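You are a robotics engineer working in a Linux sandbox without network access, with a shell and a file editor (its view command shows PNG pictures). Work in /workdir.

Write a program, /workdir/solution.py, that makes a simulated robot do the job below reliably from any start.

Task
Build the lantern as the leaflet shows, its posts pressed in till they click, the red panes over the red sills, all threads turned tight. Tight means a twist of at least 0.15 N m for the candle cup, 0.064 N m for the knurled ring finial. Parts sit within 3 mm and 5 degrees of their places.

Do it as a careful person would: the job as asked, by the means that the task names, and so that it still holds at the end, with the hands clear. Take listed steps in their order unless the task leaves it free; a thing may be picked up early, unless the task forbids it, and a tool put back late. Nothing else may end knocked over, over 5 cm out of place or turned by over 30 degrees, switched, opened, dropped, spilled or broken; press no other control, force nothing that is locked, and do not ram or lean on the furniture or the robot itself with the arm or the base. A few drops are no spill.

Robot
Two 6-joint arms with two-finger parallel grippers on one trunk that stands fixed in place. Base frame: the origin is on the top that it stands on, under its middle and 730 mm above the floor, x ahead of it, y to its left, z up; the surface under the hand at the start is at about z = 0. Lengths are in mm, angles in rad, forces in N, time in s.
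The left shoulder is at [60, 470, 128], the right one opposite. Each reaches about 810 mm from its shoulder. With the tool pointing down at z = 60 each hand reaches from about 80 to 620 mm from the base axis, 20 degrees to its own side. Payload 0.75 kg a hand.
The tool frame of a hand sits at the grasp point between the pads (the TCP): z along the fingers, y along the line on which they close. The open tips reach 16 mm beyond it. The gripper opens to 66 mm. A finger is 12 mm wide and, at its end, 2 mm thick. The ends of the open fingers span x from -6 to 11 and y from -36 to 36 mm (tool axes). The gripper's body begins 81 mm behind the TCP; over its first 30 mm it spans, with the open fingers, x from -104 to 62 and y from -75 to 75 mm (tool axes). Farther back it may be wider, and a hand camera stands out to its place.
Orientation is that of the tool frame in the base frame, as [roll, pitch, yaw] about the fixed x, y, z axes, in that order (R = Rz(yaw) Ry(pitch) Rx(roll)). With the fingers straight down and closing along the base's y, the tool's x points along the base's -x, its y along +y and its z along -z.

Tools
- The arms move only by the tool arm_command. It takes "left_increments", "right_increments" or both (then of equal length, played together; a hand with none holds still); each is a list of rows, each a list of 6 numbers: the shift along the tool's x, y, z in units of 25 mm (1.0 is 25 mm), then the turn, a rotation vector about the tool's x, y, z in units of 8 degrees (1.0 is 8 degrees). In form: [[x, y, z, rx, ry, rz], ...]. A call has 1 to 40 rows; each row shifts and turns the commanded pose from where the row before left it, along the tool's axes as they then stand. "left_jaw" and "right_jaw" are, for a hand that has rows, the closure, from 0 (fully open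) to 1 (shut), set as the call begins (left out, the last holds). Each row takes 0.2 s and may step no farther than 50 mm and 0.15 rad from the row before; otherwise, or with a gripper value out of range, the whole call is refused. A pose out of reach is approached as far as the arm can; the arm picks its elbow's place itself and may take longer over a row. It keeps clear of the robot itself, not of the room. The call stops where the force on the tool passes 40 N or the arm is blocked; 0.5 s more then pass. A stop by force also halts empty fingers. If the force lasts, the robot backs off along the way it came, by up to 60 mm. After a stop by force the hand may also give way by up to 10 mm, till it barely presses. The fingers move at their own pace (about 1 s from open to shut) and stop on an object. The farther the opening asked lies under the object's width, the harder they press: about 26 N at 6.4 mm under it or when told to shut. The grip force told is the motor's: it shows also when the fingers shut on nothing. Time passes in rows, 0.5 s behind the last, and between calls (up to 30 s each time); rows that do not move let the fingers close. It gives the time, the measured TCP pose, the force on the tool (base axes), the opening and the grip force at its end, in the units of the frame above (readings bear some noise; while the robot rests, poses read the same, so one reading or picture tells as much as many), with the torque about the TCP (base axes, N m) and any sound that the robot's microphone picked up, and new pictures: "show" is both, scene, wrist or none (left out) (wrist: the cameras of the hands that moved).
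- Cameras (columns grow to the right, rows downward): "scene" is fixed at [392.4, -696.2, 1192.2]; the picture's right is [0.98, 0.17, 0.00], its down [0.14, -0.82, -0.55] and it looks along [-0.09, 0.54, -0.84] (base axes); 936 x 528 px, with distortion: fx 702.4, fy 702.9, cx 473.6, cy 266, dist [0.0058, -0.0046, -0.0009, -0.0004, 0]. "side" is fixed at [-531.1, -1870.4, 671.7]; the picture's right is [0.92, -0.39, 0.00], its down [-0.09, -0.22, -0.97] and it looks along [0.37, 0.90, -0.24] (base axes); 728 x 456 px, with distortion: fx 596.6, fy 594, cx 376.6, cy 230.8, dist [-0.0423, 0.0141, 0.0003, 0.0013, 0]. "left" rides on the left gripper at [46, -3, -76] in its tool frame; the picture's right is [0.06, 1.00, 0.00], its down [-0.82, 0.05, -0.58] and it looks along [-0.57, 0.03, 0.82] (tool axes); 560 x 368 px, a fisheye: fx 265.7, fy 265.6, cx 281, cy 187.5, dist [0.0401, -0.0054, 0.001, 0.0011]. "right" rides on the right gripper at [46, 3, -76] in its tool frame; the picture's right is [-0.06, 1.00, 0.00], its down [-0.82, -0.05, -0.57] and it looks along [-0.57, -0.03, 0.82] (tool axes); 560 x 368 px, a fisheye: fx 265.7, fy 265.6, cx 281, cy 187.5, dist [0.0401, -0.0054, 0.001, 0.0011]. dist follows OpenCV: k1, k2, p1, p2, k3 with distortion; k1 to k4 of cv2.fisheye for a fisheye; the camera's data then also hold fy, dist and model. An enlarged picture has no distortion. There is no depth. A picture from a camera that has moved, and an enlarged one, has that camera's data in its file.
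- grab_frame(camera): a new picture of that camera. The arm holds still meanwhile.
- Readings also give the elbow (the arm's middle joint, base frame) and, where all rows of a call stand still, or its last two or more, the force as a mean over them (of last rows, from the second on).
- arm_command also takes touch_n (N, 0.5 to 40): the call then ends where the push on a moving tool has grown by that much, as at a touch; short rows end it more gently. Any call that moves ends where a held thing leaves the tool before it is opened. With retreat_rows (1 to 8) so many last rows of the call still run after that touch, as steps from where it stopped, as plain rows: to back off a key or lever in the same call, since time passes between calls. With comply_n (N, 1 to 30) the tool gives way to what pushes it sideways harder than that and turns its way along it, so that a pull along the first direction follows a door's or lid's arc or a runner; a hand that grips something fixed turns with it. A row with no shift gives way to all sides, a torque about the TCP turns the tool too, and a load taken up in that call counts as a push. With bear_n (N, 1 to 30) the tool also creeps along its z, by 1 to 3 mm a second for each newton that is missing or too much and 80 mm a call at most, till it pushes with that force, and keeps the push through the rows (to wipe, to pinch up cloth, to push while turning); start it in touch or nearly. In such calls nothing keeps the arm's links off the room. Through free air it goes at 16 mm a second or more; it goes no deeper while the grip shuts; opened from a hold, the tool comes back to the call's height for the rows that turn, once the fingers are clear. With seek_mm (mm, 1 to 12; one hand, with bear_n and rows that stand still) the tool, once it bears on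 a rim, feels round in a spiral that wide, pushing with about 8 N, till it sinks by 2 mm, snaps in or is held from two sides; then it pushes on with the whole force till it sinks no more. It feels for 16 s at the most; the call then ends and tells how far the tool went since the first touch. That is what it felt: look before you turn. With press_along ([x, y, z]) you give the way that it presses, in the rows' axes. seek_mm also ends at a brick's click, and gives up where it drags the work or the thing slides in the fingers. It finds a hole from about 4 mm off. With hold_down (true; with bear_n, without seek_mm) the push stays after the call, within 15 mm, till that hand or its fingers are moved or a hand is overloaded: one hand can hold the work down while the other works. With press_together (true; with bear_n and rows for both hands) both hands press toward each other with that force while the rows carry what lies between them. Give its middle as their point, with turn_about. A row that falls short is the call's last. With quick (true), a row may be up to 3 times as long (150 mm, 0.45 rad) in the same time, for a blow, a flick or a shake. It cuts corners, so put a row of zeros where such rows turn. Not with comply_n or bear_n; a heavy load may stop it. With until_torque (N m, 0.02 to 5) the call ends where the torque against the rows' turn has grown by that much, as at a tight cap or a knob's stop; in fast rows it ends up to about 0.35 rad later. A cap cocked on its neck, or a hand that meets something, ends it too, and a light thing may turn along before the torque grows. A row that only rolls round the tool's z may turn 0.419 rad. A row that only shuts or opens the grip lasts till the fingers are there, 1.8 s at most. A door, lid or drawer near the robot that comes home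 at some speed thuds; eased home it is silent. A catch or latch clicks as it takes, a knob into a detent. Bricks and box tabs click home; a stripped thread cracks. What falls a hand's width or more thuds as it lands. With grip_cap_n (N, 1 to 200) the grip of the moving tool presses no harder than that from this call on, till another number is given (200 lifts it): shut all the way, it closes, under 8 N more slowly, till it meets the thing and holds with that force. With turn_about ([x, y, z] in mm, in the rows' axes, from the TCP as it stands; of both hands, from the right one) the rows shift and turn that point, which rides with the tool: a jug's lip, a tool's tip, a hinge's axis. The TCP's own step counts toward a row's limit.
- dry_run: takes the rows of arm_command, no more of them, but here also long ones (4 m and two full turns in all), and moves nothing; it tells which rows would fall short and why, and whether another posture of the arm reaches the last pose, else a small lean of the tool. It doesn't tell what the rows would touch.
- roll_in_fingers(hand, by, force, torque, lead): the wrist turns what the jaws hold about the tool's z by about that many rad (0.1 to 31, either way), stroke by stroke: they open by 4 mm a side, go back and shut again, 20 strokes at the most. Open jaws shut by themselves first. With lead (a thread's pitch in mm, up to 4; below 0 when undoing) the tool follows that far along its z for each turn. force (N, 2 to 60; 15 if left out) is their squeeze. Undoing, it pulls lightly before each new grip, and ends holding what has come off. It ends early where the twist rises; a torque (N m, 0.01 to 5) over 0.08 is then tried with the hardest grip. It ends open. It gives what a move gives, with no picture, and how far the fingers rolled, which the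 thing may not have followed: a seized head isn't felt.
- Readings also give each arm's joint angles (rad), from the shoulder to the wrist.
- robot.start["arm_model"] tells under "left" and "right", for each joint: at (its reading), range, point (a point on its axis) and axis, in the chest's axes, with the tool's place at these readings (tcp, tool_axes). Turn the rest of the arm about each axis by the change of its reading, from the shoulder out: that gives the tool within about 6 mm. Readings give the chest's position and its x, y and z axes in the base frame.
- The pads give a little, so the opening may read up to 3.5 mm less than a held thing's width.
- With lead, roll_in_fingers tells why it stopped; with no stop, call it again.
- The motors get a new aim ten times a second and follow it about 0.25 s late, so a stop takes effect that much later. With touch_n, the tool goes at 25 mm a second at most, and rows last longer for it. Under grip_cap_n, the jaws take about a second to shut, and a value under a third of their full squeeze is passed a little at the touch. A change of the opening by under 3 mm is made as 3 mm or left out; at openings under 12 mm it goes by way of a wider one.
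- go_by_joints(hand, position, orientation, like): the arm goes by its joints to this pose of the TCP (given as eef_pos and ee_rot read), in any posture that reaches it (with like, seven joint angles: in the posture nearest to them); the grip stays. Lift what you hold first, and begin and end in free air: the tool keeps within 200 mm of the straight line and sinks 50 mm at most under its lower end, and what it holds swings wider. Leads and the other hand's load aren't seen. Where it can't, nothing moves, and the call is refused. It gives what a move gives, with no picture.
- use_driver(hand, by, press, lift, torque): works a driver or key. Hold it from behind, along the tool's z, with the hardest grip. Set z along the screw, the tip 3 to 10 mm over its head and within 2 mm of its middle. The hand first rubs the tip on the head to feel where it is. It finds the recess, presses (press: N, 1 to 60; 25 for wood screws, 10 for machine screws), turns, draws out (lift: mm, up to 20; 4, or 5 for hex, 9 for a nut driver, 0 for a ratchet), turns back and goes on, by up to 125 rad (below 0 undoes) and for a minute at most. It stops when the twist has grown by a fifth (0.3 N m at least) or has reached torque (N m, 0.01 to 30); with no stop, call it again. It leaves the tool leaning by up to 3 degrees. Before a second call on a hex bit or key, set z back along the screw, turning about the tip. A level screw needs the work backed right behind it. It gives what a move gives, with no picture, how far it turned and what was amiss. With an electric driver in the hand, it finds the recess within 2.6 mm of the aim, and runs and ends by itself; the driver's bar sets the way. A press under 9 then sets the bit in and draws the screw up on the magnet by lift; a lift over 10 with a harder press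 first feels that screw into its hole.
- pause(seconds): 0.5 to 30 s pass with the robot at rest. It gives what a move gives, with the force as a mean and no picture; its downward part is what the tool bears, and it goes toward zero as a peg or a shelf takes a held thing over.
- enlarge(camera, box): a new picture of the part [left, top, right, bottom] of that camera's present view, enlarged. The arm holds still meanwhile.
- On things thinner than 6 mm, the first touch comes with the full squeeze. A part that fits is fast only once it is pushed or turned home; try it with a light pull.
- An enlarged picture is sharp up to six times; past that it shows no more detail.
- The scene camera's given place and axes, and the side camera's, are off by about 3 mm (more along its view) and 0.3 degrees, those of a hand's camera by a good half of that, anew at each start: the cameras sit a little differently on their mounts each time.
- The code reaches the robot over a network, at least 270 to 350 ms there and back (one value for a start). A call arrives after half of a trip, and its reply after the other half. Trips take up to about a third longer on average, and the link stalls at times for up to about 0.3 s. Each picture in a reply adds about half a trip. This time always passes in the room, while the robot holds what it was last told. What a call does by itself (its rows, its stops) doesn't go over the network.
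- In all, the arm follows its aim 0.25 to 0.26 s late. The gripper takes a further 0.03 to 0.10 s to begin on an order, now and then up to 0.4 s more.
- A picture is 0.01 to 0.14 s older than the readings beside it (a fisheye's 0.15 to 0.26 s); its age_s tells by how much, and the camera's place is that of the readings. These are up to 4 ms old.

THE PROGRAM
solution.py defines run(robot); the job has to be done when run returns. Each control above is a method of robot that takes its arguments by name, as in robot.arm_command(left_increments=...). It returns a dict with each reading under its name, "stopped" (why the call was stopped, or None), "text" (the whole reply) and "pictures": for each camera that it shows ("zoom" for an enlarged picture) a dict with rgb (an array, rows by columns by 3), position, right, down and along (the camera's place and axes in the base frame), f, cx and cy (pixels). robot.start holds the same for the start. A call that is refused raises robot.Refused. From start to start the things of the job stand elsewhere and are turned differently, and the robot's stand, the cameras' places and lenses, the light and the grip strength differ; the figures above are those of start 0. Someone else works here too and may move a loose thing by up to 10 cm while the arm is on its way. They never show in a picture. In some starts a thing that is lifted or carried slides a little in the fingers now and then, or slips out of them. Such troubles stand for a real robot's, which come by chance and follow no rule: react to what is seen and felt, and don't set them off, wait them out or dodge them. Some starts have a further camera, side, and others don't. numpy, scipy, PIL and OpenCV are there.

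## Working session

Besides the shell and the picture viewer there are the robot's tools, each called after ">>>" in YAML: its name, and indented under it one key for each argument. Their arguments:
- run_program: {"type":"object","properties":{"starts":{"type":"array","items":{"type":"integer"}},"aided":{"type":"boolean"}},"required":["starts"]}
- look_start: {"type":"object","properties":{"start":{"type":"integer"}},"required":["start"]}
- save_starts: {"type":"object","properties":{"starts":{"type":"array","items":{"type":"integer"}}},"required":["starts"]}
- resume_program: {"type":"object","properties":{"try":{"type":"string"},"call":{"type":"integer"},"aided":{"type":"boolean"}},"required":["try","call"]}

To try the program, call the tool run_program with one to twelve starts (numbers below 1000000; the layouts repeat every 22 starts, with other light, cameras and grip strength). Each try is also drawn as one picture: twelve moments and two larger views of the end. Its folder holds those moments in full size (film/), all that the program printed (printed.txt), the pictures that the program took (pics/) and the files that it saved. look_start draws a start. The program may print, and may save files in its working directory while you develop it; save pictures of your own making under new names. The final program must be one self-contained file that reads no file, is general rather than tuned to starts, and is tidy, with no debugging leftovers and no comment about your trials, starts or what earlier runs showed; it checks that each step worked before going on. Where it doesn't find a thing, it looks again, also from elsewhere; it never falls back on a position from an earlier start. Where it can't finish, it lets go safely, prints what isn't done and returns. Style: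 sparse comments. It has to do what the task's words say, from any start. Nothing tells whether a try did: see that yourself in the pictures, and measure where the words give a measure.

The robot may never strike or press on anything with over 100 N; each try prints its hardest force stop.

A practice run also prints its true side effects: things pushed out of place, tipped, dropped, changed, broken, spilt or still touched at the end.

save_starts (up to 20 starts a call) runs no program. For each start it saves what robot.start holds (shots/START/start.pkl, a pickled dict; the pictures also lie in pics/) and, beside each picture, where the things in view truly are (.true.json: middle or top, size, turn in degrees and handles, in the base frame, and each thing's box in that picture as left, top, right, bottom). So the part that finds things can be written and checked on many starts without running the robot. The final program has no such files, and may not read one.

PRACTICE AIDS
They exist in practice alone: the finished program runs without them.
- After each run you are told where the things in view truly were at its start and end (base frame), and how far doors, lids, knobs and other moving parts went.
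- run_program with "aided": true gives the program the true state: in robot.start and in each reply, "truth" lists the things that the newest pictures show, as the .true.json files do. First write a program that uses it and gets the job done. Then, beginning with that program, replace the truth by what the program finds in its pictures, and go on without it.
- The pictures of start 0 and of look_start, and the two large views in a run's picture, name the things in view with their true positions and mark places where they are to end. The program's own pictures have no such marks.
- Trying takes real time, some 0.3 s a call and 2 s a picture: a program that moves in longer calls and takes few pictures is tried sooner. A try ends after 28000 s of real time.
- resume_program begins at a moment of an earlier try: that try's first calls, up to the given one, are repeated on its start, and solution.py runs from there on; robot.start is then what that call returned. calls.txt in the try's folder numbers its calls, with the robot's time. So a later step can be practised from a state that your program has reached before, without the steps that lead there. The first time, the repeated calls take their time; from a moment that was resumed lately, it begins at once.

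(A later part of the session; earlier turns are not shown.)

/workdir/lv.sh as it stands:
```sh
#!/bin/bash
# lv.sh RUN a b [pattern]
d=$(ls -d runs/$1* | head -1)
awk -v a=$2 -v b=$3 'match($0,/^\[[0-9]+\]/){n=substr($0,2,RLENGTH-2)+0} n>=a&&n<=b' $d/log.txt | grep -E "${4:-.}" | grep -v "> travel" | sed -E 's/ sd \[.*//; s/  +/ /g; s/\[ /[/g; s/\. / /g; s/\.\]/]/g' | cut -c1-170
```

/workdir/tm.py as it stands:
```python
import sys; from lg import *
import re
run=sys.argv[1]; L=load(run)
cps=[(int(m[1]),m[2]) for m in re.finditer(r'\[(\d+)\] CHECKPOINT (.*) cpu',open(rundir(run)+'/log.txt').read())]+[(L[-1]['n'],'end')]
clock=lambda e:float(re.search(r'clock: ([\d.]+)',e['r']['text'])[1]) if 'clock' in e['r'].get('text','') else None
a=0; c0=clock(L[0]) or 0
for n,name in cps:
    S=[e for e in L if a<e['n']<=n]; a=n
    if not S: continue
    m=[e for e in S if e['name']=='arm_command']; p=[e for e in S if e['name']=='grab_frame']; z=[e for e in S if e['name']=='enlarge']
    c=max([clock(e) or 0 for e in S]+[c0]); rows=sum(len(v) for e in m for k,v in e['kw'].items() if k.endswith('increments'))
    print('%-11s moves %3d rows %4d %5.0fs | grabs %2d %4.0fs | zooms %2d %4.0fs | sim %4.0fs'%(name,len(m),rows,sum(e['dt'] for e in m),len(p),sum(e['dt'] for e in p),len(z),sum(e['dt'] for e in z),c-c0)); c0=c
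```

```bash
cd /workdir && ./lv.sh 022_start58 677 830 | grep -v "look " | head -150
```

```text
[677] STEP 16 finial
[677] > mount 
[677] > take finial right 
[677] > approach finial right 
[680] fit FINIAL score 0.61/0.41 n 81 x [0.1 -0.3 1 -10.5 -9.1 -4 ]
[683] fit FINIAL score 0.76/0.66 n 93 x [0.2 -0.1 -0.2 -1.3 -1.2 -0.6]
[684] settle calls 0 left [0.8 1.4 0.4 0.2 -0.1 -0.1]
[685] =grip right (0,) 22.4
[687] fit FINIAL score 0.77/0.68 n 96 x [-0.8 -0.7 -1 1.4 -0.1 0.4]
[687] =take finial right lean 70 w 22.4 hold [-2.3 -0.5 0.5 -15.6 0.8 -5.9]
[687] > insert right 
[687] > bring right 
[690] > line_up right 
[691] fit FINIAL score 0.74/0.65 n 95 x [0.2 -0.2 -0.1 -0.2 0.4 -7.7]
[691] fit FINIAL score 0.75/0.58 n 97 x [-0.8 -2.8 0.6 -2 1.5 -6.9]
[691] > vantage left 
[693] fit FINIAL score 0.87/0.74 n 142 x [-1.5 -1.3 0.7 0.4 0.5 6.6]
[693] SEEN finial [-3.4 -2.5 29.9 3.2 -1.5 0 ] +- [0.3 1.1 0.6] from [0 -0.9 -0.4] F [-1 -1 0]
[697] settle calls 3 left [-0.5 -0.5 4.2 0.8 0.1 0.2]
[697] > vantage left 
[699] fit FINIAL score 0.77/0.70 n 205 x [0.1 -2 1.7 -0.5 0.7 2.3]
[699] SEEN finial [-0.4 -0.4 12.6 0.9 -0 0 ] +- [0.4 0.4 0.3] from [0.8 -0.4 -0.5] F [-1 -1 2]
[700] > vantage left 
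[701] fit FINIAL score 0.81/0.71 n 200 x [1 -1.8 1.3 0.8 -0 -0.2]
[701] SEEN finial [0.6 -0.2 5.7 0.7 0.5 0 ] +- [0.6 0.4 0.5] from [0.8 -0.4 -0.5] F [-3 -4 2]
[701] =enters finial True
[702] > let_go right 
[703] =grip right (40.4,) 40.4
[703] > screw_down right 
[703] > withdraw right
[707] fit KNURL score 0.84/0.57 n 49 x [-0.7 0.2 0.5 -0.1 0 0 ]
[707] =measure 6.26
[708] > tighten
[709] =swing 0.08 w 42.0 [2 -7 2]
[710] fit KNURL score 0.88/0.74 n 55 x [-0.3 -0.1 0.2 -0.2 -0.1 0 ]
[710] =measure 6.45
[710] fit FINIAL score 0.85/0.71 n 122 x [-0.1 -0.1 0 0.2 -0.2 1.5]
[710] fit FINIAL score 0.86/0.72 n 121 x [-0.1 -0.1 0.1 0.1 -0.2 -28.3]
[710] fit FINIAL score 0.61/0.44 n 126 x [-0 -0.1 0 -0 -0.1 -0.2]
[710] fit FINIAL score 0.63/0.49 n 120 x [-0.1 -0 0 -0 -0.1 -12.1]
[710] fit FINIAL score 0.62/0.46 n 111 x [-0 -0 0 -0 -0 -8.1]
[710] fit FINIAL score 0.86/0.75 n 121 x [-0 0.2 0.1 -0.2 0 31.5]
[712] settle calls 2 left [0.2 -0.4 -0.5 -0.1 0.3 -0.1]
[713] =grip left (0, 14) 23.6
[714] =swing 0.14 w 23.6 [-6 4 0]
[715] =grip left (42.2,) 41.6
[715] =stroke False 2.2 lean 40 0.00
[716] =swing -0.14 w 41.6 [-2 8 -3]
[717] fit KNURL score 0.86/0.68 n 57 x [-0.2 -0.1 -0.1 -0.1 -0 0 ]
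[717] =measure 6.39
[717] fit FINIAL score 0.66/0.51 n 128 x [0 0 -0 -0.1 0.1 20.9]
[717] fit FINIAL score 0.90/0.78 n 129 x [0.1 0.1 0.1 -0.1 0.2 20.6]
[717] fit FINIAL score 0.90/0.79 n 129 x [0.1 0 0.1 0 0.2 -8.9]
[717] fit FINIAL score 0.89/0.77 n 128 x [0.2 -0 0.1 0.1 0.2 -38.4]
[717] fit FINIAL score 0.63/0.47 n 99 x [0 0 0 -0.1 0 1.9]
[717] fit FINIAL score 0.65/0.49 n 120 x [0.1 -0 0.1 0 0 22.2]
[720] settle calls 3 left [-0.2 0.8 0.8 0 0.1 0.1]
[721] =grip left (0, 14) 23.8
[722] =swing 0.13 w 23.6 [-5 4 -1]
[723] =grip left (42.2,) 42.6
[723] =stroke False 2.2 lean 40 2.25
[724] =swing -0.15 w 42.6 [-2 7 -3]
[725] fit KNURL score 0.84/0.69 n 56 x [-0.1 -0.2 -0.4 -0.1 -0.1 -0 ]
[725] =measure 6.06
[725] fit FINIAL score 0.58/0.50 n 124 x [-0.1 -0 -0 -0 -0.1 17.7]
[725] fit FINIAL score 0.85/0.64 n 111 x [0.1 0 0.1 0 0.1 25.8]
[725] fit FINIAL score 0.85/0.63 n 111 x [0.1 -0 0.1 0.1 0.1 -4.2]
[725] fit FINIAL score 0.65/0.56 n 104 x [0 0 0 -0.1 0.1 -4.1]
[725] fit FINIAL score 0.61/0.50 n 116 x [0 0 0 0 0 -10.4]
[725] fit FINIAL score 0.59/0.49 n 125 x [-0 -0 0 0 -0 -10.1]
[725] settle calls 0 left [0.5 0.5 0.6 -0.1 -0.1 0.1]
[726] =grip left (0, 14) 22.8
[727] =swing 0.11 w 22.8 [-5 2 1]
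[728] =grip left (42.2,) 41.8
[728] =stroke False 2.2 lean 40 2.17
[729] =swing -0.17 w 41.8 [-3 7 -3]
[730] fit KNURL score 0.86/0.73 n 56 x [-0.2 -0.1 -0.4 -0 -0 -0 ]
[730] =measure 5.77
[730] fit FINIAL score 0.65/0.49 n 114 x [0 0 0 -0 0 -7.4]
[730] fit FINIAL score 0.88/0.73 n 116 x [-0 -0.1 0 0.1 0 24.3]
[730] fit FINIAL score 0.88/0.73 n 116 x [-0 -0 0 0.1 -0 -5.6]
[730] fit FINIAL score 0.88/0.73 n 116 x [-0.1 -0 0 0.1 -0.1 -35.5]
[730] fit FINIAL score 0.60/0.49 n 128 x [0 -0 0.1 0 0.1 -15 ]
[730] fit FINIAL score 0.65/0.48 n 118 x [-0 0 -0 -0 -0 7]
[730] settle calls 0 left [0.5 0.9 -0.6 0.1 -0.2 0.2]
[731] =grip left (0, 14) 23.6
[732] =swing 0.11 w 23.6 [-6 2 -2]
[733] =grip left (42.2,) 42.4
[733] =stroke False 2.2 lean 40 2.19
[734] =swing -0.13 w 42.4 [-3 7 -3]
[735] fit KNURL score 0.87/0.72 n 56 x [0.1 -0 -0.5 0.1 -0.1 -0 ]
[735] =measure 5.30
[735] fit FINIAL score 0.63/0.50 n 117 x [-0 -0 -0 0.1 -0 7.4]
[735] fit FINIAL score 0.88/0.74 n 126 x [-0 -0.1 0 0 -0 21.8]
[735] fit FINIAL score 0.89/0.73 n 125 x [-0 -0 0 0 -0 -6.6]
[735] fit FINIAL score 0.89/0.74 n 125 x [0 0 -0 -0 0 -32.6]
[735] fit FINIAL score 0.64/0.44 n 114 x [0 0 -0 0 -0 -10.6]
[735] fit FINIAL score 0.59/0.39 n 96 x [0 0 -0 0 -0 2.5]
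[735] settle calls 0 left [-0.5 0.3 -0.8 0.1 0 0.1]
[736] =grip left (0, 14) 23.8
[737] =swing 0.15 w 23.8 [-7 5 -1]
[738] =grip left (42.2,) 41.8
[738] =stroke False 2.2 lean 40 2.14
[739] =swing -0.15 w 41.8 [-2 7 -3]
[740] fit KNURL score 0.86/0.69 n 55 x [-0.1 -0 -0.3 0 -0.1 0 ]
[740] =measure 4.95
[740] fit FINIAL score 0.61/0.49 n 126 x [-0 -0 0 0 -0 -4.3]
[740] fit FINIAL score 0.87/0.71 n 119 x [-0.1 -0 0.1 0 -0.1 15.9]
[740] fit FINIAL score 0.87/0.71 n 118 x [-0.1 0 0.1 -0.1 -0.1 -14 ]
[740] fit FINIAL score 0.67/0.54 n 107 x [-0 -0 0 0 -0 -15.1]
[740] fit FINIAL score 0.63/0.50 n 118 x [0.1 0 -0.1 -0.1 0.1 15.3]
[740] fit FINIAL score 0.58/0.49 n 120 x [-0 -0 -0 0 -0.1 -6.2]
[740] settle calls 0 left [-0.4 0.4 -0.5 0.1 0 0.3]
[741] =grip left (0, 14) 23.8
[742] =swing 0.15 w 23.8 [-6 5 0]
[743] =grip left (42.2,) 41.8
[743] =stroke False 2.2 lean 40 2.34
[744] =swing -0.13 w 41.8 [-3 6 -2]
[745] fit KNURL score 0.84/0.69 n 56 x [-0.3 -0.1 -0.2 0.1 -0 -0 ]
[745] =measure 4.82
[745] fit FINIAL score 0.60/0.45 n 118 x [0 -0.1 0 0.1 0.1 2.4]
[745] fit FINIAL score 0.65/0.48 n 100 x [-0.1 -0 0.1 0 -0 3.2]
[745] fit FINIAL score 0.83/0.69 n 103 x [-0 0 0 -0.1 -0 -7.3]
[745] fit FINIAL score 0.64/0.52 n 116 x [-0.1 -0 0 0 -0.1 -10.6]
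[745] fit FINIAL score 0.56/0.43 n 126 x [0 0 0 -0 0 -9.5]
[745] fit FINIAL score 0.57/0.41 n 125 x [0 0.1 0 -0 0 0.6]
[745] settle calls 0 left [0.6 0.6 -0.9 0.1 0.2 0.2]
[746] =grip left (0, 14) 23.6
[747] =swing 0.16 w 23.2 [-6 3 -2]
[748] =grip left (42.2,) 42.2
[748] =stroke False 2.2 lean 40 2.22
[749] =swing -0.13 w 42.2 [-2 6 -3]
[750] fit KNURL score 0.86/0.74 n 56 x [0.1 -0 -0.4 0 -0 -0 ]
[750] =measure 4.46
[750] fit FINIAL score 0.61/0.43 n 112 x [0 -0 -0 0.1 0 11.9]
[750] fit FINIAL score 0.90/0.79 n 124 x [0 0 0 -0 0 25.5]
[750] fit FINIAL score 0.91/0.80 n 124 x [0 -0 0 -0 0 -4.2]
[750] fit FINIAL score 0.66/0.48 n 126 x [0 -0.1 -0.1 0 0 8.3]
[750] fit FINIAL score 0.68/0.52 n 123 x [0 -0 -0 0 -0 -12.9]
[750] fit FINIAL score 0.67/0.49 n 118 x [-0 -0 -0 -0 -0 -18]
[750] settle calls 0 left [-0.4 0.1 0.3 0.1 -0.1 0 ]
[751] =grip left (0, 14) 23.4
[752] =swing 0.17 w 23.2 [-6 3 0]
[753] =grip left (42.2,) 42.2
[753] =stroke False 2.2 lean 40 2.17
[754] =swing -0.15 w 42.2 [-2 7 -2]
[755] fit KNURL score 0.88/0.69 n 57 x [-0.1 -0 -0.4 -0 -0 -0 ]
[755] =measure 4.03
[755] fit FINIAL score 0.63/0.45 n 126 x [0 -0 -0 0 -0 5.5]
[755] fit FINIAL score 0.88/0.74 n 124 x [0 0 0 -0 0 20.1]
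```

View /workdir/runs/022_start58/film.png

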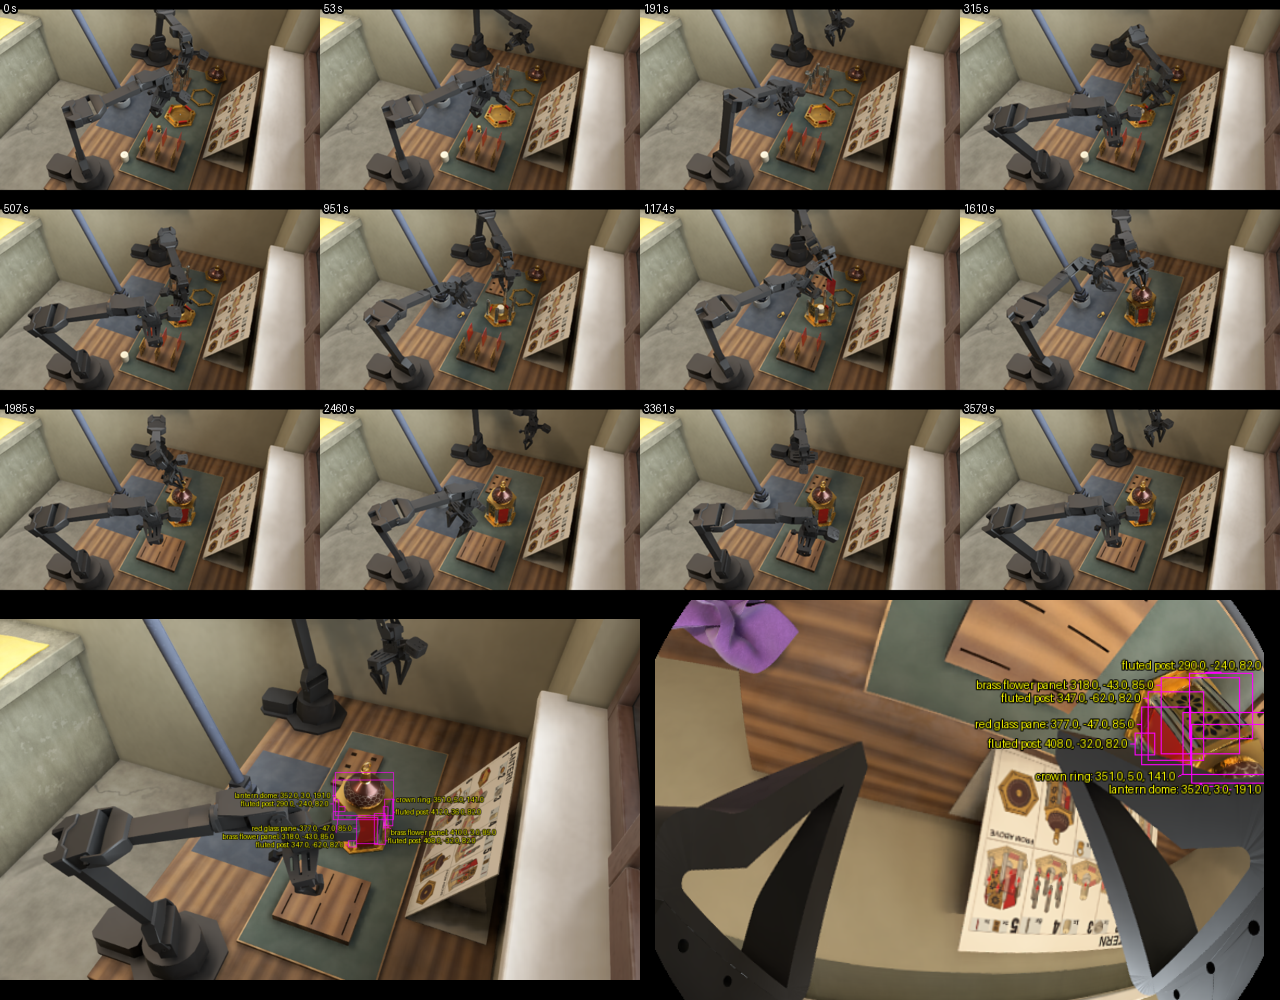

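```bash
cd /workdir && ./lv.sh 022_start58 755 830 | grep -v "fit FINIAL" | grep -v "fit KNURL" | cut -c1-120 | head -150
```

```text
[755] look left 0.81/0.70 corr [0 0.9 0 0 -0 0.1]
[755] =measure 4.03
[755] settle calls 0 left [-0.2 0.2 -0.1 0.2 -0.1 0.2]
[756] =grip left (0, 14) 23.4
[757] =swing 0.20 w 23.4 [-5 4 -1]
[758] =grip left (42.2,) 42.4
[758] =stroke False 2.2 lean 40 2.27
[759] =swing -0.10 w 42.4 [-1 7 -3]
[760] look left 0.80/0.71 corr [-0.2 -0.4 -0.2 0 -0 -0 ]
[760] =measure 3.76
[760] settle calls 0 left [0.1 -0 -0.6 -0 -0.2 0.2]
[761] =grip left (0, 14) 23.6
[762] =swing 0.16 w 23.2 [-7 4 -0]
[763] =grip left (42.2,) 42.2
[763] =stroke False 2.2 lean 40 2.20
[764] =swing -0.16 w 42.2 [-2 7 -3]
[765] look left 0.80/0.68 corr [0.3 0.2 0.3 -0 -0.1 0 ]
[765] =measure 3.40
[765] settle calls 0 left [-0.2 -0.1 -0.5 0 0.1 -0 ]
[766] =grip left (0, 14) 23.6
[767] =swing 0.13 w 23.6 [-6 5 -2]
[768] =grip left (42.2,) 41.6
[768] =stroke False 2.2 lean 40 2.27
[769] =swing -0.10 w 41.6 [-2 6 -3]
[770] look left 0.83/0.73 corr [0 0.3 -0.2 -0 -0.1 0 ]
[770] =measure 2.92
[770] settle calls 0 left [-0.1 0.1 0.8 0.3 0 0.4]
[771] =grip left (0, 14) 24.0
[772] =swing 0.17 w 23.8 [-6 5 -2]
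[773] =grip left (42.2,) 41.8
[773] =stroke False 2.2 lean 40 2.18
[774] =swing 0.02 w 41.8 [0 0 0]
[775] look left 0.82/0.69 corr [-0.3 0.1 -0.1 -0 0 -0.1]
[775] =measure 2.61
[775] settle calls 0 left [0.5 -0.3 0.8 -0 0.1 0.6]
[776] =grip left (0, 14) 23.6
[777] =swing 0.16 w 23.6 [-7 4 -2]
[778] =grip left (42.2,) 41.6
[778] =stroke False 2.2 lean 40 2.36
[779] =swing -0.14 w 41.6 [-2 6 -3]
[780] look left 0.82/0.74 corr [-0.1 0.1 0.1 -0 0.1 0 ]
[780] =measure 2.45
[780] settle calls 0 left [0.5 0 0.3 -0.1 0.2 0.5]
[781] =grip left (0, 14) 23.2
[782] =swing 0.20 w 23.0 [-7 7 -2]
[783] =grip left (42.2,) 42.0
[783] =stroke False 2.2 lean 40 2.22
[784] =swing -0.15 w 42.0 [-2 7 -3]
[785] look left 0.81/0.68 corr [0.1 -0 0.2 -0 0.1 -0.1]
[785] =measure 2.09
[785] settle calls 0 left [-0 -0.1 1.3 0.2 0.1 0.2]
[786] =grip left (0, 14) 23.6
[787] =swing 0.16 w 23.2 [-6 5 -1]
[788] =grip left (42.2,) 42.0
[788] =stroke False 2.2 lean 40 2.18
[789] =swing -0.17 w 42.0 [-2 6 -4]
[790] look left 0.81/0.69 corr [0 0 0 -0 0.1 -0 ]
[790] =measure 1.83
[790] settle calls 0 left [0.4 -0.6 1.1 0.1 0.2 0.6]
[791] =grip left (0, 14) 23.2
[792] =swing 0.20 w 23.4 [-7 6 -2]
[793] =grip left (42.2,) 42.4
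[793] =stroke False 2.2 lean 40 2.29
[794] =swing -0.14 w 42.4 [-2 7 -2]
[795] look left 0.76/0.61 corr [-0.2 0.3 -0 -0 0 -0.2]
[795] =measure 1.59
[795] settle calls 0 left [0.2 -0 0.6 -0.1 0.2 0.4]
[796] =grip left (0, 14) 23.6
[797] =swing 0.26 w 23.8 [-7 6 -2]
[798] =grip left (42.2,) 41.8
[798] =stroke False 2.2 lean 40 2.20
[799] =swing -0.14 w 41.8 [-2 7 -3]
[800] look left 0.77/0.59 corr [0.2 -0.1 0.1 0.1 0 0.1]
[800] =measure 1.08
[800] settle calls 0 left [0.6 -0.5 1.2 0.3 0.1 0.5]
[801] =grip left (0, 14) 23.8
[802] =swing 0.24 w 23.0 [-3 3 1]
[803] =grip left (42.2,) 42.0
[803] =stroke False 2.2 lean 40 2.13
[804] =swing -0.14 w 42.0 [-3 7 -2]
[805] look left 0.34/0.19 UNPLACED corr [0 0 0 0 0 0]
[805] ! trouble in tighten the finial is not where it was
[805] < tighten cpu 9.0
[805] ! trouble in screw_down the finial is not where it was
[805] < screw_down cpu 10.0
[805] ! trouble in mount the finial is not where it was
[805] < mount cpu 15.6
[805] > free left
[806] =grip left (60.0,) 60.0
[806] > withdraw left
[807] > free right
[808] =grip right (58.4,) 58.4
[808] > withdraw right
[809] > track left
[810] fit BOARD score 0.79/0.32 n 207 x [-1.2 0.2 0.7 -0 0.2 0.5]
[810] look left 0.79/0.32 corr [1.2 -0.2 -0.7 0 -0.2 -0.5]
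[810] > vantage left 
[812] fit BOARD score 0.88/0.81 n 400 x [-0.5 -1.3 -1.6 0.1 -0.3 0.2]
[812] look left 0.88/0.81 corr [0.5 1.3 1.6 -0.1 0.3 -0.2]
[812] =track [-1.1 2.9 0 0 0 -0.2]
[812] > mount 
[812] > sight_in finial 
[812] > vantage left 
[814] look left zoom 0.51/0.35 UNPLACED corr [0 0 0 0 0 0]
[814] =sight_in finial False [-1.3 -0.1 1.1 0.2 -0.2 -0 ]
[814] ! trouble in mount the finial has left its place
[814] > free left
[814] > free right
[815] =grip right (66.0,) 66.0
[815] > withdraw right
[816] > track left
[817] fit BOARD score 0.82/0.68 n 288 x [0.6 -1 -1.4 -0.1 0.1 0.1]
[817] look left 0.82/0.68 corr [-0.6 1 1.4 0.1 -0.1 -0.1]
[817] > vantage left 
[819] fit BOARD score 0.89/0.82 n 383 x [-0.3 -1.4 -1.6 0.1 -0.3 0.1]
[819] look left 0.89/0.82 corr [0.4 1.4 1.5 -0.1 0.3 -0.1]
[819] =track [-1.1 2.9 0 0 0 -0.2]
[819] > mount 
[819] > recover_part finial 
[819] > sight_in finial 
[819] > vantage left 
[821] look left zoom 0.30/0.19 UNPLACED corr [0 0 0 0 0 0]
[821] =sight_in finial False False
[821] > search 
[821] > vantage left 
[823] look left 0.60/0.57 corr [-1.3 0.2 1.4 0.1 -0.1 0.1]
[823] guesses finial 0.27/0.46[372, 82, 23] 0.23/0.52[414, 48, 21]
[823] > vantage right 
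[825] look right 0.68/0.53 corr [0.3 -0.5 0.1 0.1 -0.1 0.2]
[825] guesses finial 0.42/0.69[528, -196, 11] 0.25/0.51[227, 136, 21]
[826] guesses finial 0.33/0.44[528, -195, 11] 0.23/0.41[531, -204, 22]
[826] > vantage left 
[828] look left 0.67/0.64 corr [-0.7 1.3 1.8 -0.1 -0.2 -0.3]
[828] guesses finial 0.40/0.75[411, 50, 23] 0.26/0.53[411, 47, 21]
[829] guesses finial 0.26/0.49[410, 49, 24] 0.23/0.35[424, 42, 23]
[829] > vantage left 
```

```bash
cd /workdir && cat runv.py sw.py cl.py crop.py
```

```text
from dev import *
def views(run):
    L={e['n']:e for e in load(run)}; V,F=pickle.load(open(rundir(run)+'/fits.pkl','rb')); out={}
    for n,T,bl,th in V:
        v=View(pic(L[n])); v.T=T; v.blockers=[(eval(s),U,m) for s,U,m in bl]; v.n=n; v.zoom=L[n]['name']=='enlarge'; v.cam=L[n]['kw']['camera']
        v.things=[]
        for name,s,U,firm,placed in th:
            t=Thing(name,eval(s),U,None,firm); t.placed=placed; v.things.append(t)
        v.fits=[(eval(s),U,sc) for m,_,s,U,sc in F if m==n]; out[n]=v
    return out
def show(run,ns=None,cols=3,w=560,plain=False,out='v/a.png',kit=True):
    V=views(run); ims=[]; ns=[n for n in (ns or V) if n in V]
    for n in ns:
        v=V[n]; k=w/v.size[0]
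        if plain: im=v.rgb[...,::-1].copy()
        else:
            fs=[(s,U) for s,U,_ in v.fits]; known=[(t.shape,t.T) for t in v.things if not any(t.shape is s and norm(t.T[:3,3]-U[:3,3])<30 for s,U in fs)]
            im=draw(v,known if kit else [],fs,k,step=7,col=(0,255,0))
            for s,U in fs:
                P,D,_=outline(v,s,U,known,4)
                for p in (v.project(P)+.5)*k-.5: cv2.circle(im,(int(p[0]*16),int(p[1]*16)),10,(255,0,255),-1,cv2.LINE_AA,4)
        ims.append(im)
    mont(out,ims,cols,w,labels=ns)
if __name__=='__main__':
    a=sys.argv; show(a[1],eval(a[2]) if len(a)>2 else None,**(eval('dict(%s)'%a[3]) if len(a)>3 else {}))
import sys,re,glob
d=glob.glob('runs/%s*'%sys.argv[1])[0]; a,b=int(sys.argv[2]),int(sys.argv[3]); line=''
for l in open(d+'/log.txt'):
    m=re.match(r'\[(\d+)\] +(.*)',l)
    if not m or not a<=int(m[1])<=b: continue
    t=m[2].split()
    if t[0]=='=swing': line+=' '+t[1].replace('0.','.')
    elif t[0]=='=feel': line+='(%s)'%t[1].replace('0.','.')
    elif t[0]=='=measure': print(line); line='%s h=%s'%(m[1],t[1])
    elif t[0]=='=grip' and t[2]=='(0,': line+=' w'+t[-1]
    elif t[0]=='=stroke': line+=' -> %s/%s l%s lim %s'%(t[1],t[2],t[4],t[5].strip('[') or t[6])
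    elif t[0] in('!','!!','=sight_in','=track'): line+=' |'+' '.join(t)[:90]
print(line)
from dev import *
L={e['n']:e for e in load(sys.argv[1])}
for n in range(int(sys.argv[2]),int(sys.argv[3])+1):
    e=L[n]; r=e['r']
    if e['name']!='arm_command': print(n,e['name']); continue
    h='left' if 'left_increments' in e['kw'] else 'right'; rows=np.array(e['kw'][h+'_increments'])
    print(n,h,len(rows),'sum',(rows.sum(0)*[25,25,25,8,8,8]).round(1),'t',r['clock'],'q',np.array(r[h+'_joint angles']).round(3).tolist(),'p',r[h+'_eef_pos'],'F',r[h+'_contact_force'],[l[:200] for l in r['text'].split('\n') if not l.startswith(('right','chest','left','clock'))])
from runv import *
def crops(items,cols=4,w=400,pad=0.65):
    ims=[];labs=[];cache={}
    for run,n in items:
        if run not in cache: cache={run:views(run)}
        v=cache[run][n]; s,U,sc=v.fits[-1]; uv=v.project(apply(U,s.corners)); c=(uv.min(0)+uv.max(0))/2; r=np.ptp(uv,axis=0).max()*pad; k=w/(2*r)
        M=np.array([[k,0,-k*(c[0]-r)],[0,k,-k*(c[1]-r)]]); im=cv2.warpAffine(np.ascontiguousarray(v.rgb[...,::-1]),M,(w,w),flags=cv2.INTER_CUBIC)
        P,D,_=outline(v,s,U,(),6/k)
        for p in v.project(P)@M[:,:2].T+M[:,2]: cv2.circle(im,(int(p[0]*16),int(p[1]*16)),12,(255,0,255),-1,cv2.LINE_AA,4)
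        ims.append(im); labs.append('%s %d %.2f'%(run[-2:],n,sc))
    mont('v/a.png',ims,cols,w,labels=labs)
if __name__=='__main__': crops([('%s_start%s'%(sys.argv[1],a.split(':')[0]),int(n)) for a in sys.argv[2:] for n in a.split(':')[1].split(',')])
```

```bash
cd /workdir && export OMP_NUM_THREADS=1 OPENBLAS_NUM_THREADS=1 && python runv.py 022_start58 "[785,790,795,800,805,814]" "cols=2,w=800"; python tm.py 022_start58 2>&1 | tail -8
```

```text
finial      moves 267 rows 4070  2091s | grabs 175  188s | zooms 69  251s | sim 3579s
```

View /workdir/v/a.png

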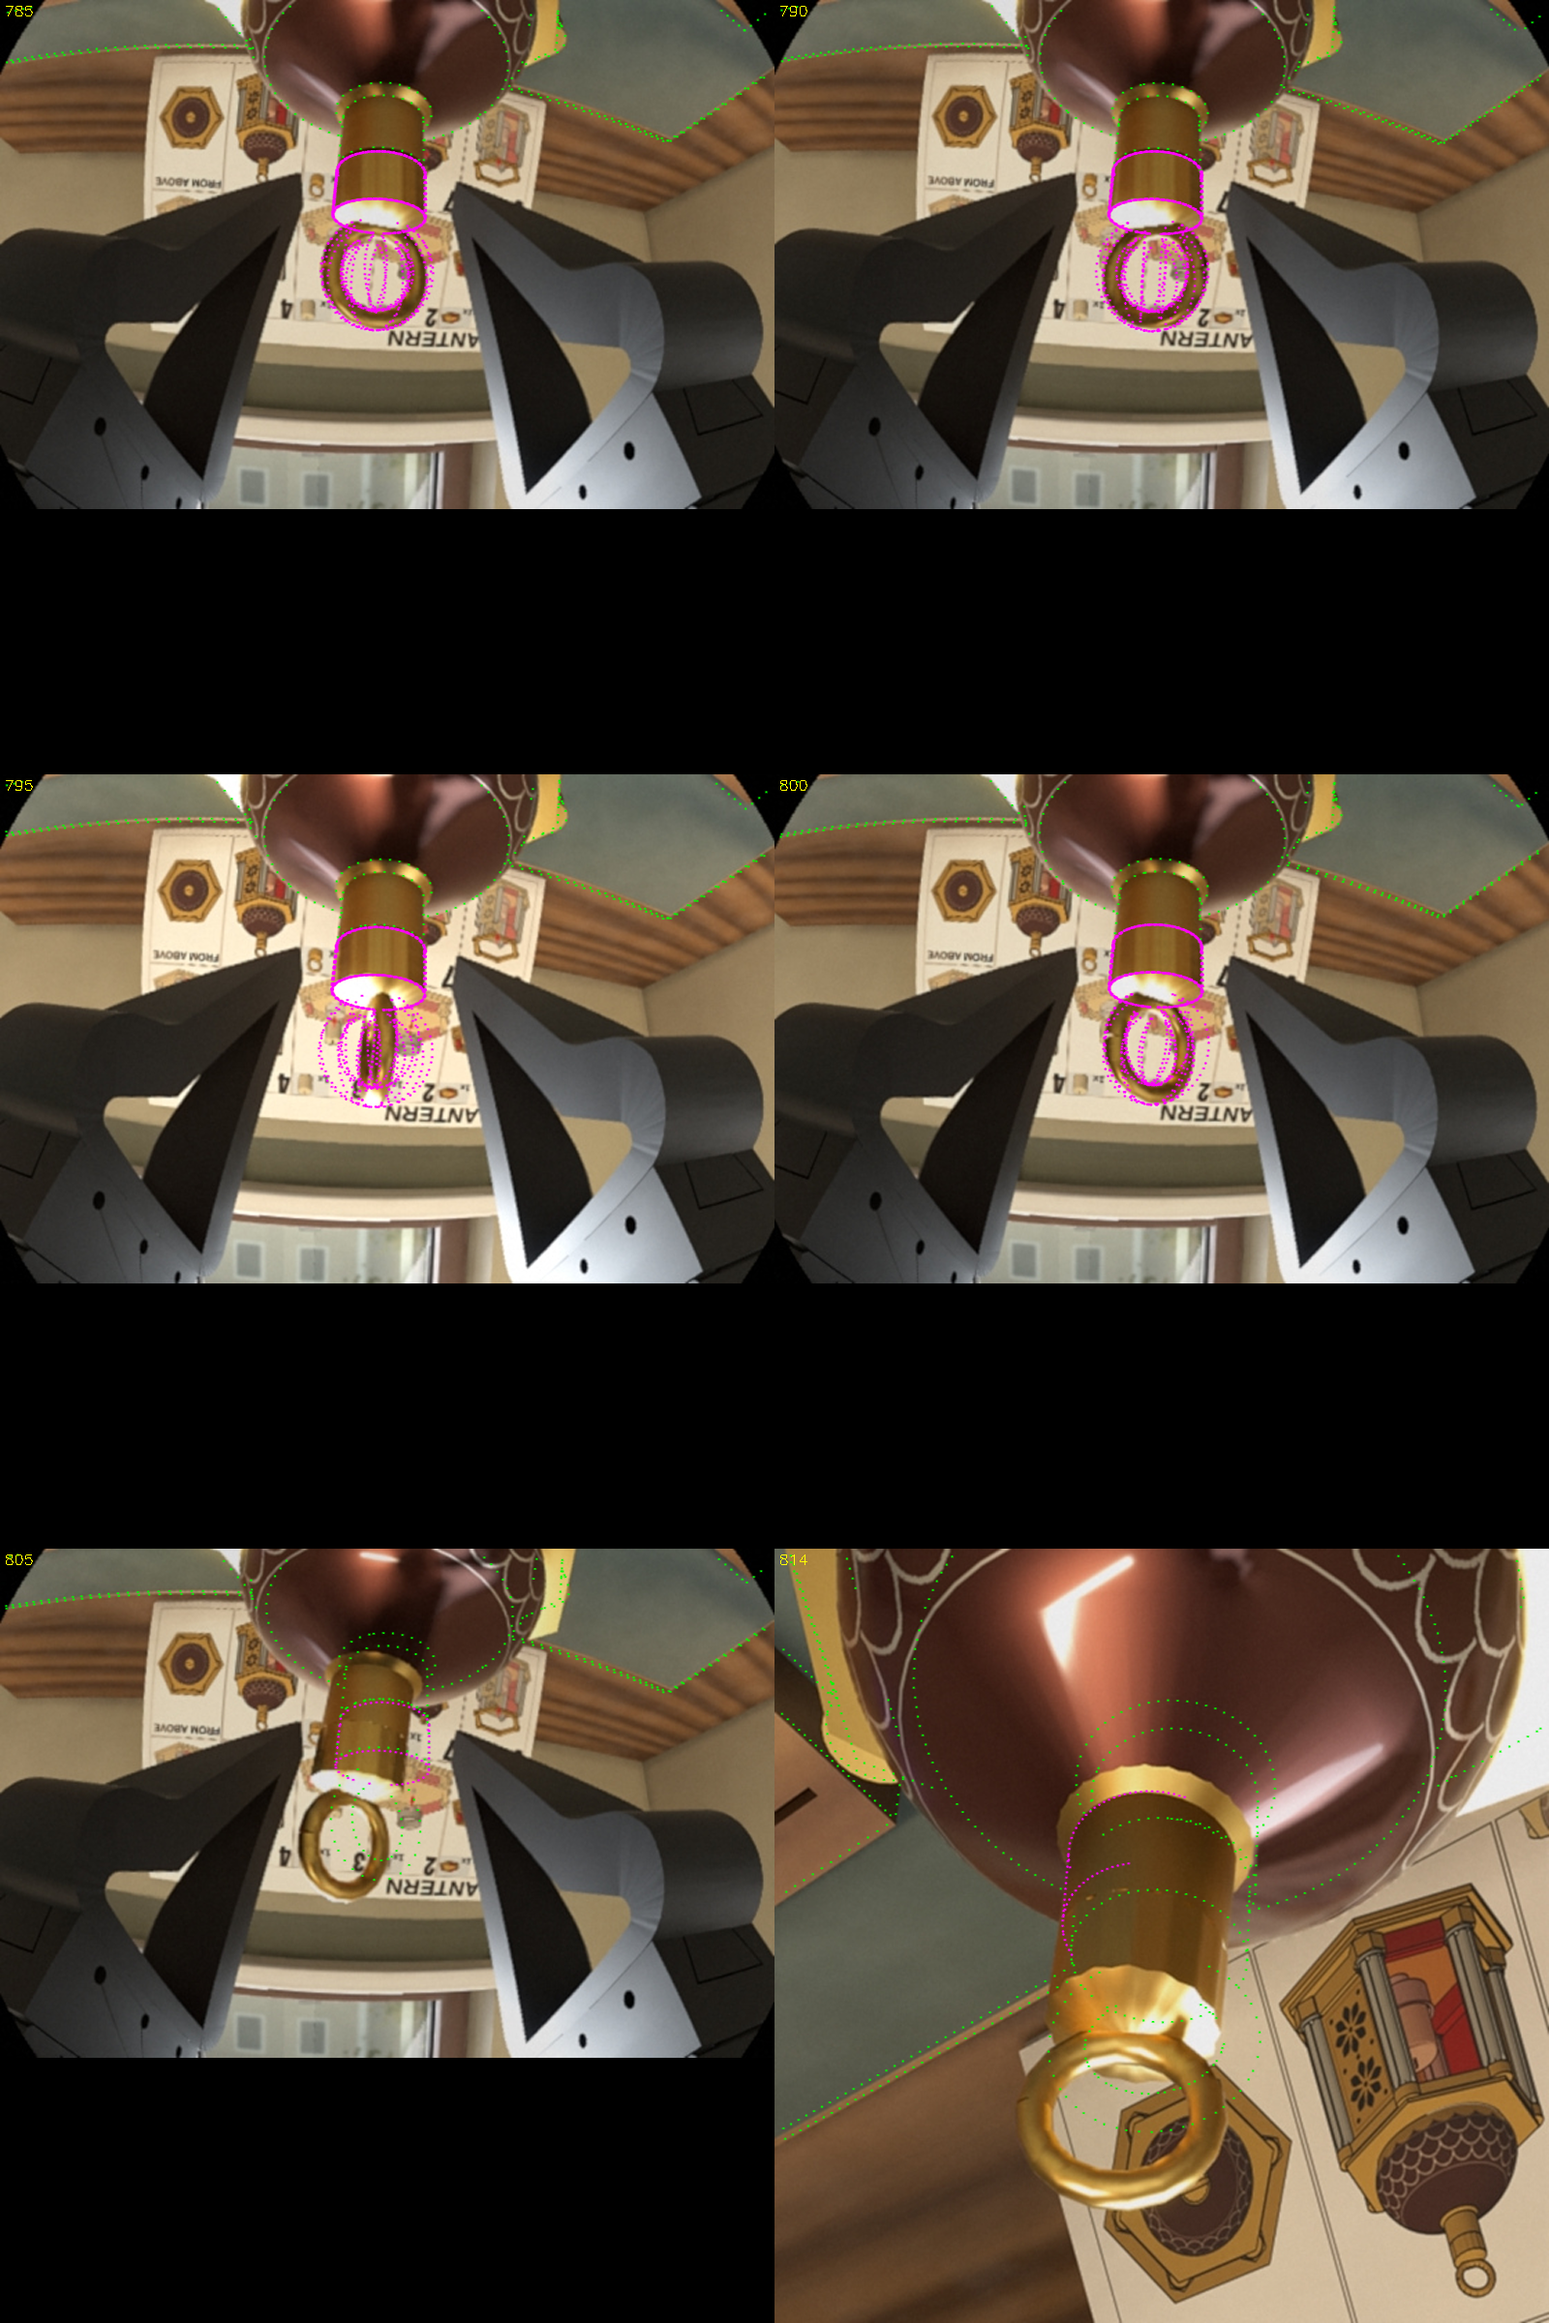

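```bash
cd /workdir && sed -n 1,115p old/src020/j_job.py; grep -n "Spanner(" old/src020/j_job.py; grep -n -A12 "def screw_down" old/src020/j_job.py; cat exp14.py
```

```text
# ---------------------------------------------------------------- threads

SQUEEZE, STEP = 20, 0.14
FREE_RUN, HOME = 0.8, 1.3  # heights: down to which a part is turned at one go, and under which a stop counts
ADVANCE = 1 / (2 * np.pi)  # mm to the radian


class Spanner:
    """Screws a round part down with the fingers, stroke by stroke."""

    def __init__(self, job, seat, height, width):
        self.job, self.seat, self.thing, self.height, self.width = job, seat, seat.part, height, width
        options = []
        for arm in job.arms:
            yaws = heading(self.thing.centre - arm.chain.shoulder) + np.linspace(2.4, -2.4, 49)
            for lean in np.arange(0, 61, 10) * DEG:
                Q, before = (arm.solve(self.tools(yaws, lean) @ shift(-EZ * back)) for back in (0, 25))
                fine = (strain(Q) < 5) & within_limits(before)
                fine &= job.clearance(arm, Q, spare(width), [self.thing], []) > 1.5
                runs = np.split(np.arange(len(yaws)), np.flatnonzero(np.diff(fine)) + 1)
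                options += [(np.ptp(yaws[r]) - 1.5 * lean, arm, lean, yaws[r]) for r in runs if fine[r[0]] and len(r) > 6]
        if not options:
            raise Trouble('no room to turn the %s' % self.thing.name)
        self.arm, self.lean, yaws = max(options, key=lambda o: o[0])[1:]
        self.yaws, self.yaw = np.linspace(yaws[0], yaws[-1], 10 if self.lean else 6), yaws[0]
        job.make_way(self.arm, self.arm.solve(self.tools(self.yaws, self.lean)))
        job.travel(self.arm, self.arm.solve(self.tools(self.yaw, self.lean) @ shift(-EZ * 25)), jaw=spare(width))
        self.measure(2)
        self.arm.slide(self.tools(self.yaw, self.lean), pace=8)

    def tools(self, yaws, lean):
        return pose(down(yaws, lean), apply(self.thing.T, EZ * self.height)) @ shift(-PAD * [0.6, 1, 1])

    def measure(self, sigma=1.0):
        """How high the part stands over its seat."""
        job = self.job
        view = job.look(self.arm, marks=job.lantern())
        fit = job.refit(self.thing, view, [0.7 * sigma, 0.7 * sigma, sigma, 0.01, 0.01, 0.01], self.thing.figure)
        if not (view.placed and fit.sound):
            raise Trouble('the %s is not where it was' % self.thing.name)
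        self.thing.T = fit.T
        return self.seat.error(fit.T)[2]

    def twist(self, reply):
        """The twist that the arm feels about the part's axis."""
        lever = (self.arm.tool()[:3, 3] - self.thing.centre) / 1000
        return (reply[self.arm.name + '_torque'] + np.cross(lever, reply[self.arm.name + '_contact_force']))[2]

    def feel(self):
        return np.mean([self.twist(self.job.robot.pause(seconds=0.5)) for _ in range(3)])

    def swing(self, yaw, sink=0.0):
        yaws = np.linspace(self.yaw, yaw, int(abs(yaw - self.yaw) / 0.08) + 2)[1:]
        path, self.yaw = self.arm.solve(shift(-EZ * sink) @ self.tools(yaws, self.lean)), yaw
        self.arm.follow(path, 38 - 10 * self.lean * bool(sink), free=not sink)
        return self.twist(self.arm.reply)

    def stroke(self, height, idle, twist):
        """Turns the part, at one go while it is high and then in short steps; tells whether it met this twist."""
        arm, end, held = self.arm, self.yaws[-1], -np.inf
        arm.settle(self.tools(self.yaw, self.lean), within=(1, 1.5, 1.5 * DEG), tries=3)
        arm.grip(0, SQUEEZE)
        if arm.opening < self.width - 4:
            raise Trouble('the fingers missed the %s' % self.thing.name)
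        step = max((height - FREE_RUN) / ADVANCE, STEP)
        while self.yaw > end and arm.opening > self.width - 4 and held < idle(self.yaw) + twist:
            felt, step = self.swing(max(self.yaw - step, end), 2.5), STEP
            held = self.feel() if felt > idle(self.yaw) + 0.8 * twist else -np.inf
        arm.grip(spare(self.width))
        return held > idle(self.yaw) + twist and held > self.feel() + 0.8 * twist

    def tighten(self, twist):
        """Turns till the part, down on its seat, meets the hand with this twist, or the fingers only slip on it."""
        friction = [self.swing(yaw) for yaw in self.yaws[1:]]
        idle = partial(np.interp, xp=self.yaws[:0:-1], fp=gaussian_filter1d(friction[::-1], 0.8 if self.lean else 3))
        lowest, expected, in_vain = np.inf, np.inf, 0.0
        while in_vain < 9:
            self.swing(self.yaws[0])
            height = self.measure()
            if height < lowest - 0.4:
                lowest, in_vain = height, 0.0
            stopped = self.stroke(min(height, expected), idle, twist)
            turned = self.yaws[0] - self.yaw
            expected, in_vain = height - ADVANCE * turned, in_vain + max(turned, 1.5)
            if stopped and expected < HOME:
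                break
        self.job.withdraw(self.arm)
        return (expected if stopped else height) < HOME


# ---------------------------------------------------------------- the job

LANTERN = blocks_shape(500, np.vstack([polygon(r, 6, z) for r, z in ((89, 0), (80, 140), (50, 165), (15, 195))]))


def upright(turns, at, yaw=0.0):
    return pose(rz(yaw + around(turns)), at)


class Job(Hands):
    def __init__(self, robot):
        super().__init__(robot)
        self.loose = [Thing(name, kind.shape, None, kind) for name, kind in (
            ('dome', DOMES), ('crown ring', RINGS), ('candle', CANDLES), ('candle cup', CUPS), ('finial', FINIALS))]
        self.cup, self.finial = self.loose[-2:]
        self.base, self.sockets, self.first_red = None, None, None

    def survey(self):
        """Finds the board, in the scene's picture or else in a hand's, and then the loose parts."""
        scene = View(self.robot.grab_frame(camera='scene')['pictures']['scene'])
        scene.blockers = [(s, inv(scene.T) @ T, 8) for arm in self.arms for s, T in arm.parts()]
        for source in (None, *self.arms):
            for arm in self.arms:
326:        spanner = Spanner(self, seat, height, width)
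321:    def screw_down(self, arm, seat):
322-        watcher = self.leave(arm, seat)
323-        if seat.tight:
324-            return watcher
325-        height, width, twist = (22, 44.4, 0.22) if seat.part.kind is CUPS else (9, 24.2, 0.13)
326-        spanner = Spanner(self, seat, height, width)
327-        seat.tight = spanner.tighten(twist)
328-        if not seat.tight:
329-            seat.part = None
330-            raise Trouble('the %s does not screw down' % spanner.thing.name)
331-        return spanner.arm
332-
333-    # ------------------------------------------------------------ all parts

LIMIT=9000
def loop_angle(sp):
    job=sp.job; view=job.look(sp.arm,marks=job.lantern()); th=sp.thing
    k=job.refit(th,view,[.7,.7,1,.01,.01,.01],KNURL); th.T=k.T
    fits=[Fit(view,[(FINIAL,th.T@pose(rz(a)))],th.T@pose(rz(a)),(.3,.3,.3,.005,.005,.25),effort=0) for a in np.arange(6)*np.pi/6]
    f=max(fits,key=lambda f:f.score); tr={t['name']:t for t in (LAST[0].get('truth') or [])}
    a=heading(f.T[:3,0])-heading(job.base.T[:3,0])
    print('ANGLE %.1f'%(a/DEG%180),'h %.2f'%sp.seat.error(k.T)[2],np.round(sorted(f.score for f in fits),2),[(n[-6:],t.get('yaw'),t.get('centre')) for n,t in tr.items() if 'finial' in n or 'dome' in n])
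def turn(sp,squeeze,by,step=.14):
    start=sp.yaws[0] if by>0 else sp.yaws[0]+by
    sp.swing(start); loop_angle(sp)
    sp.arm.settle(sp.tools(sp.yaw,sp.lean),within=(1,1.5,1.5*DEG),tries=3); sp.arm.grip(0,squeeze); out=['sq %d by %.1f w%.1f g%.1f'%(squeeze,by,sp.arm.opening,sp.arm.reply[sp.arm.name+'_grasp_force'])]
    for y in np.linspace(start,start-by,int(abs(by)/step)+1)[1:]: out.append(('%.2f'%sp.swing(y,2.5*(by>0)+1e-3)).replace('0.','.'))
    out.append('(%.2f)'%sp.feel()); sp.arm.grip(spare(sp.width)); out.append('(%.2f)'%sp.feel()); print(' '.join(out))
def body(robot):
    j=restore(); seat=j.finial_seat(); seat.part=j.finial; j.finial.placed=j.finial.firm=False
    sp=Spanner(j,seat,9,24.2); print('lean',sp.lean/DEG)
    for sq,by in ((4,1.2),(6,1.2),(9,1.2),(12,1.2),(20,-2),(9,2.7)): turn(sp,sq,by)
    sp.swing(sp.yaws[0]); loop_angle(sp)
```

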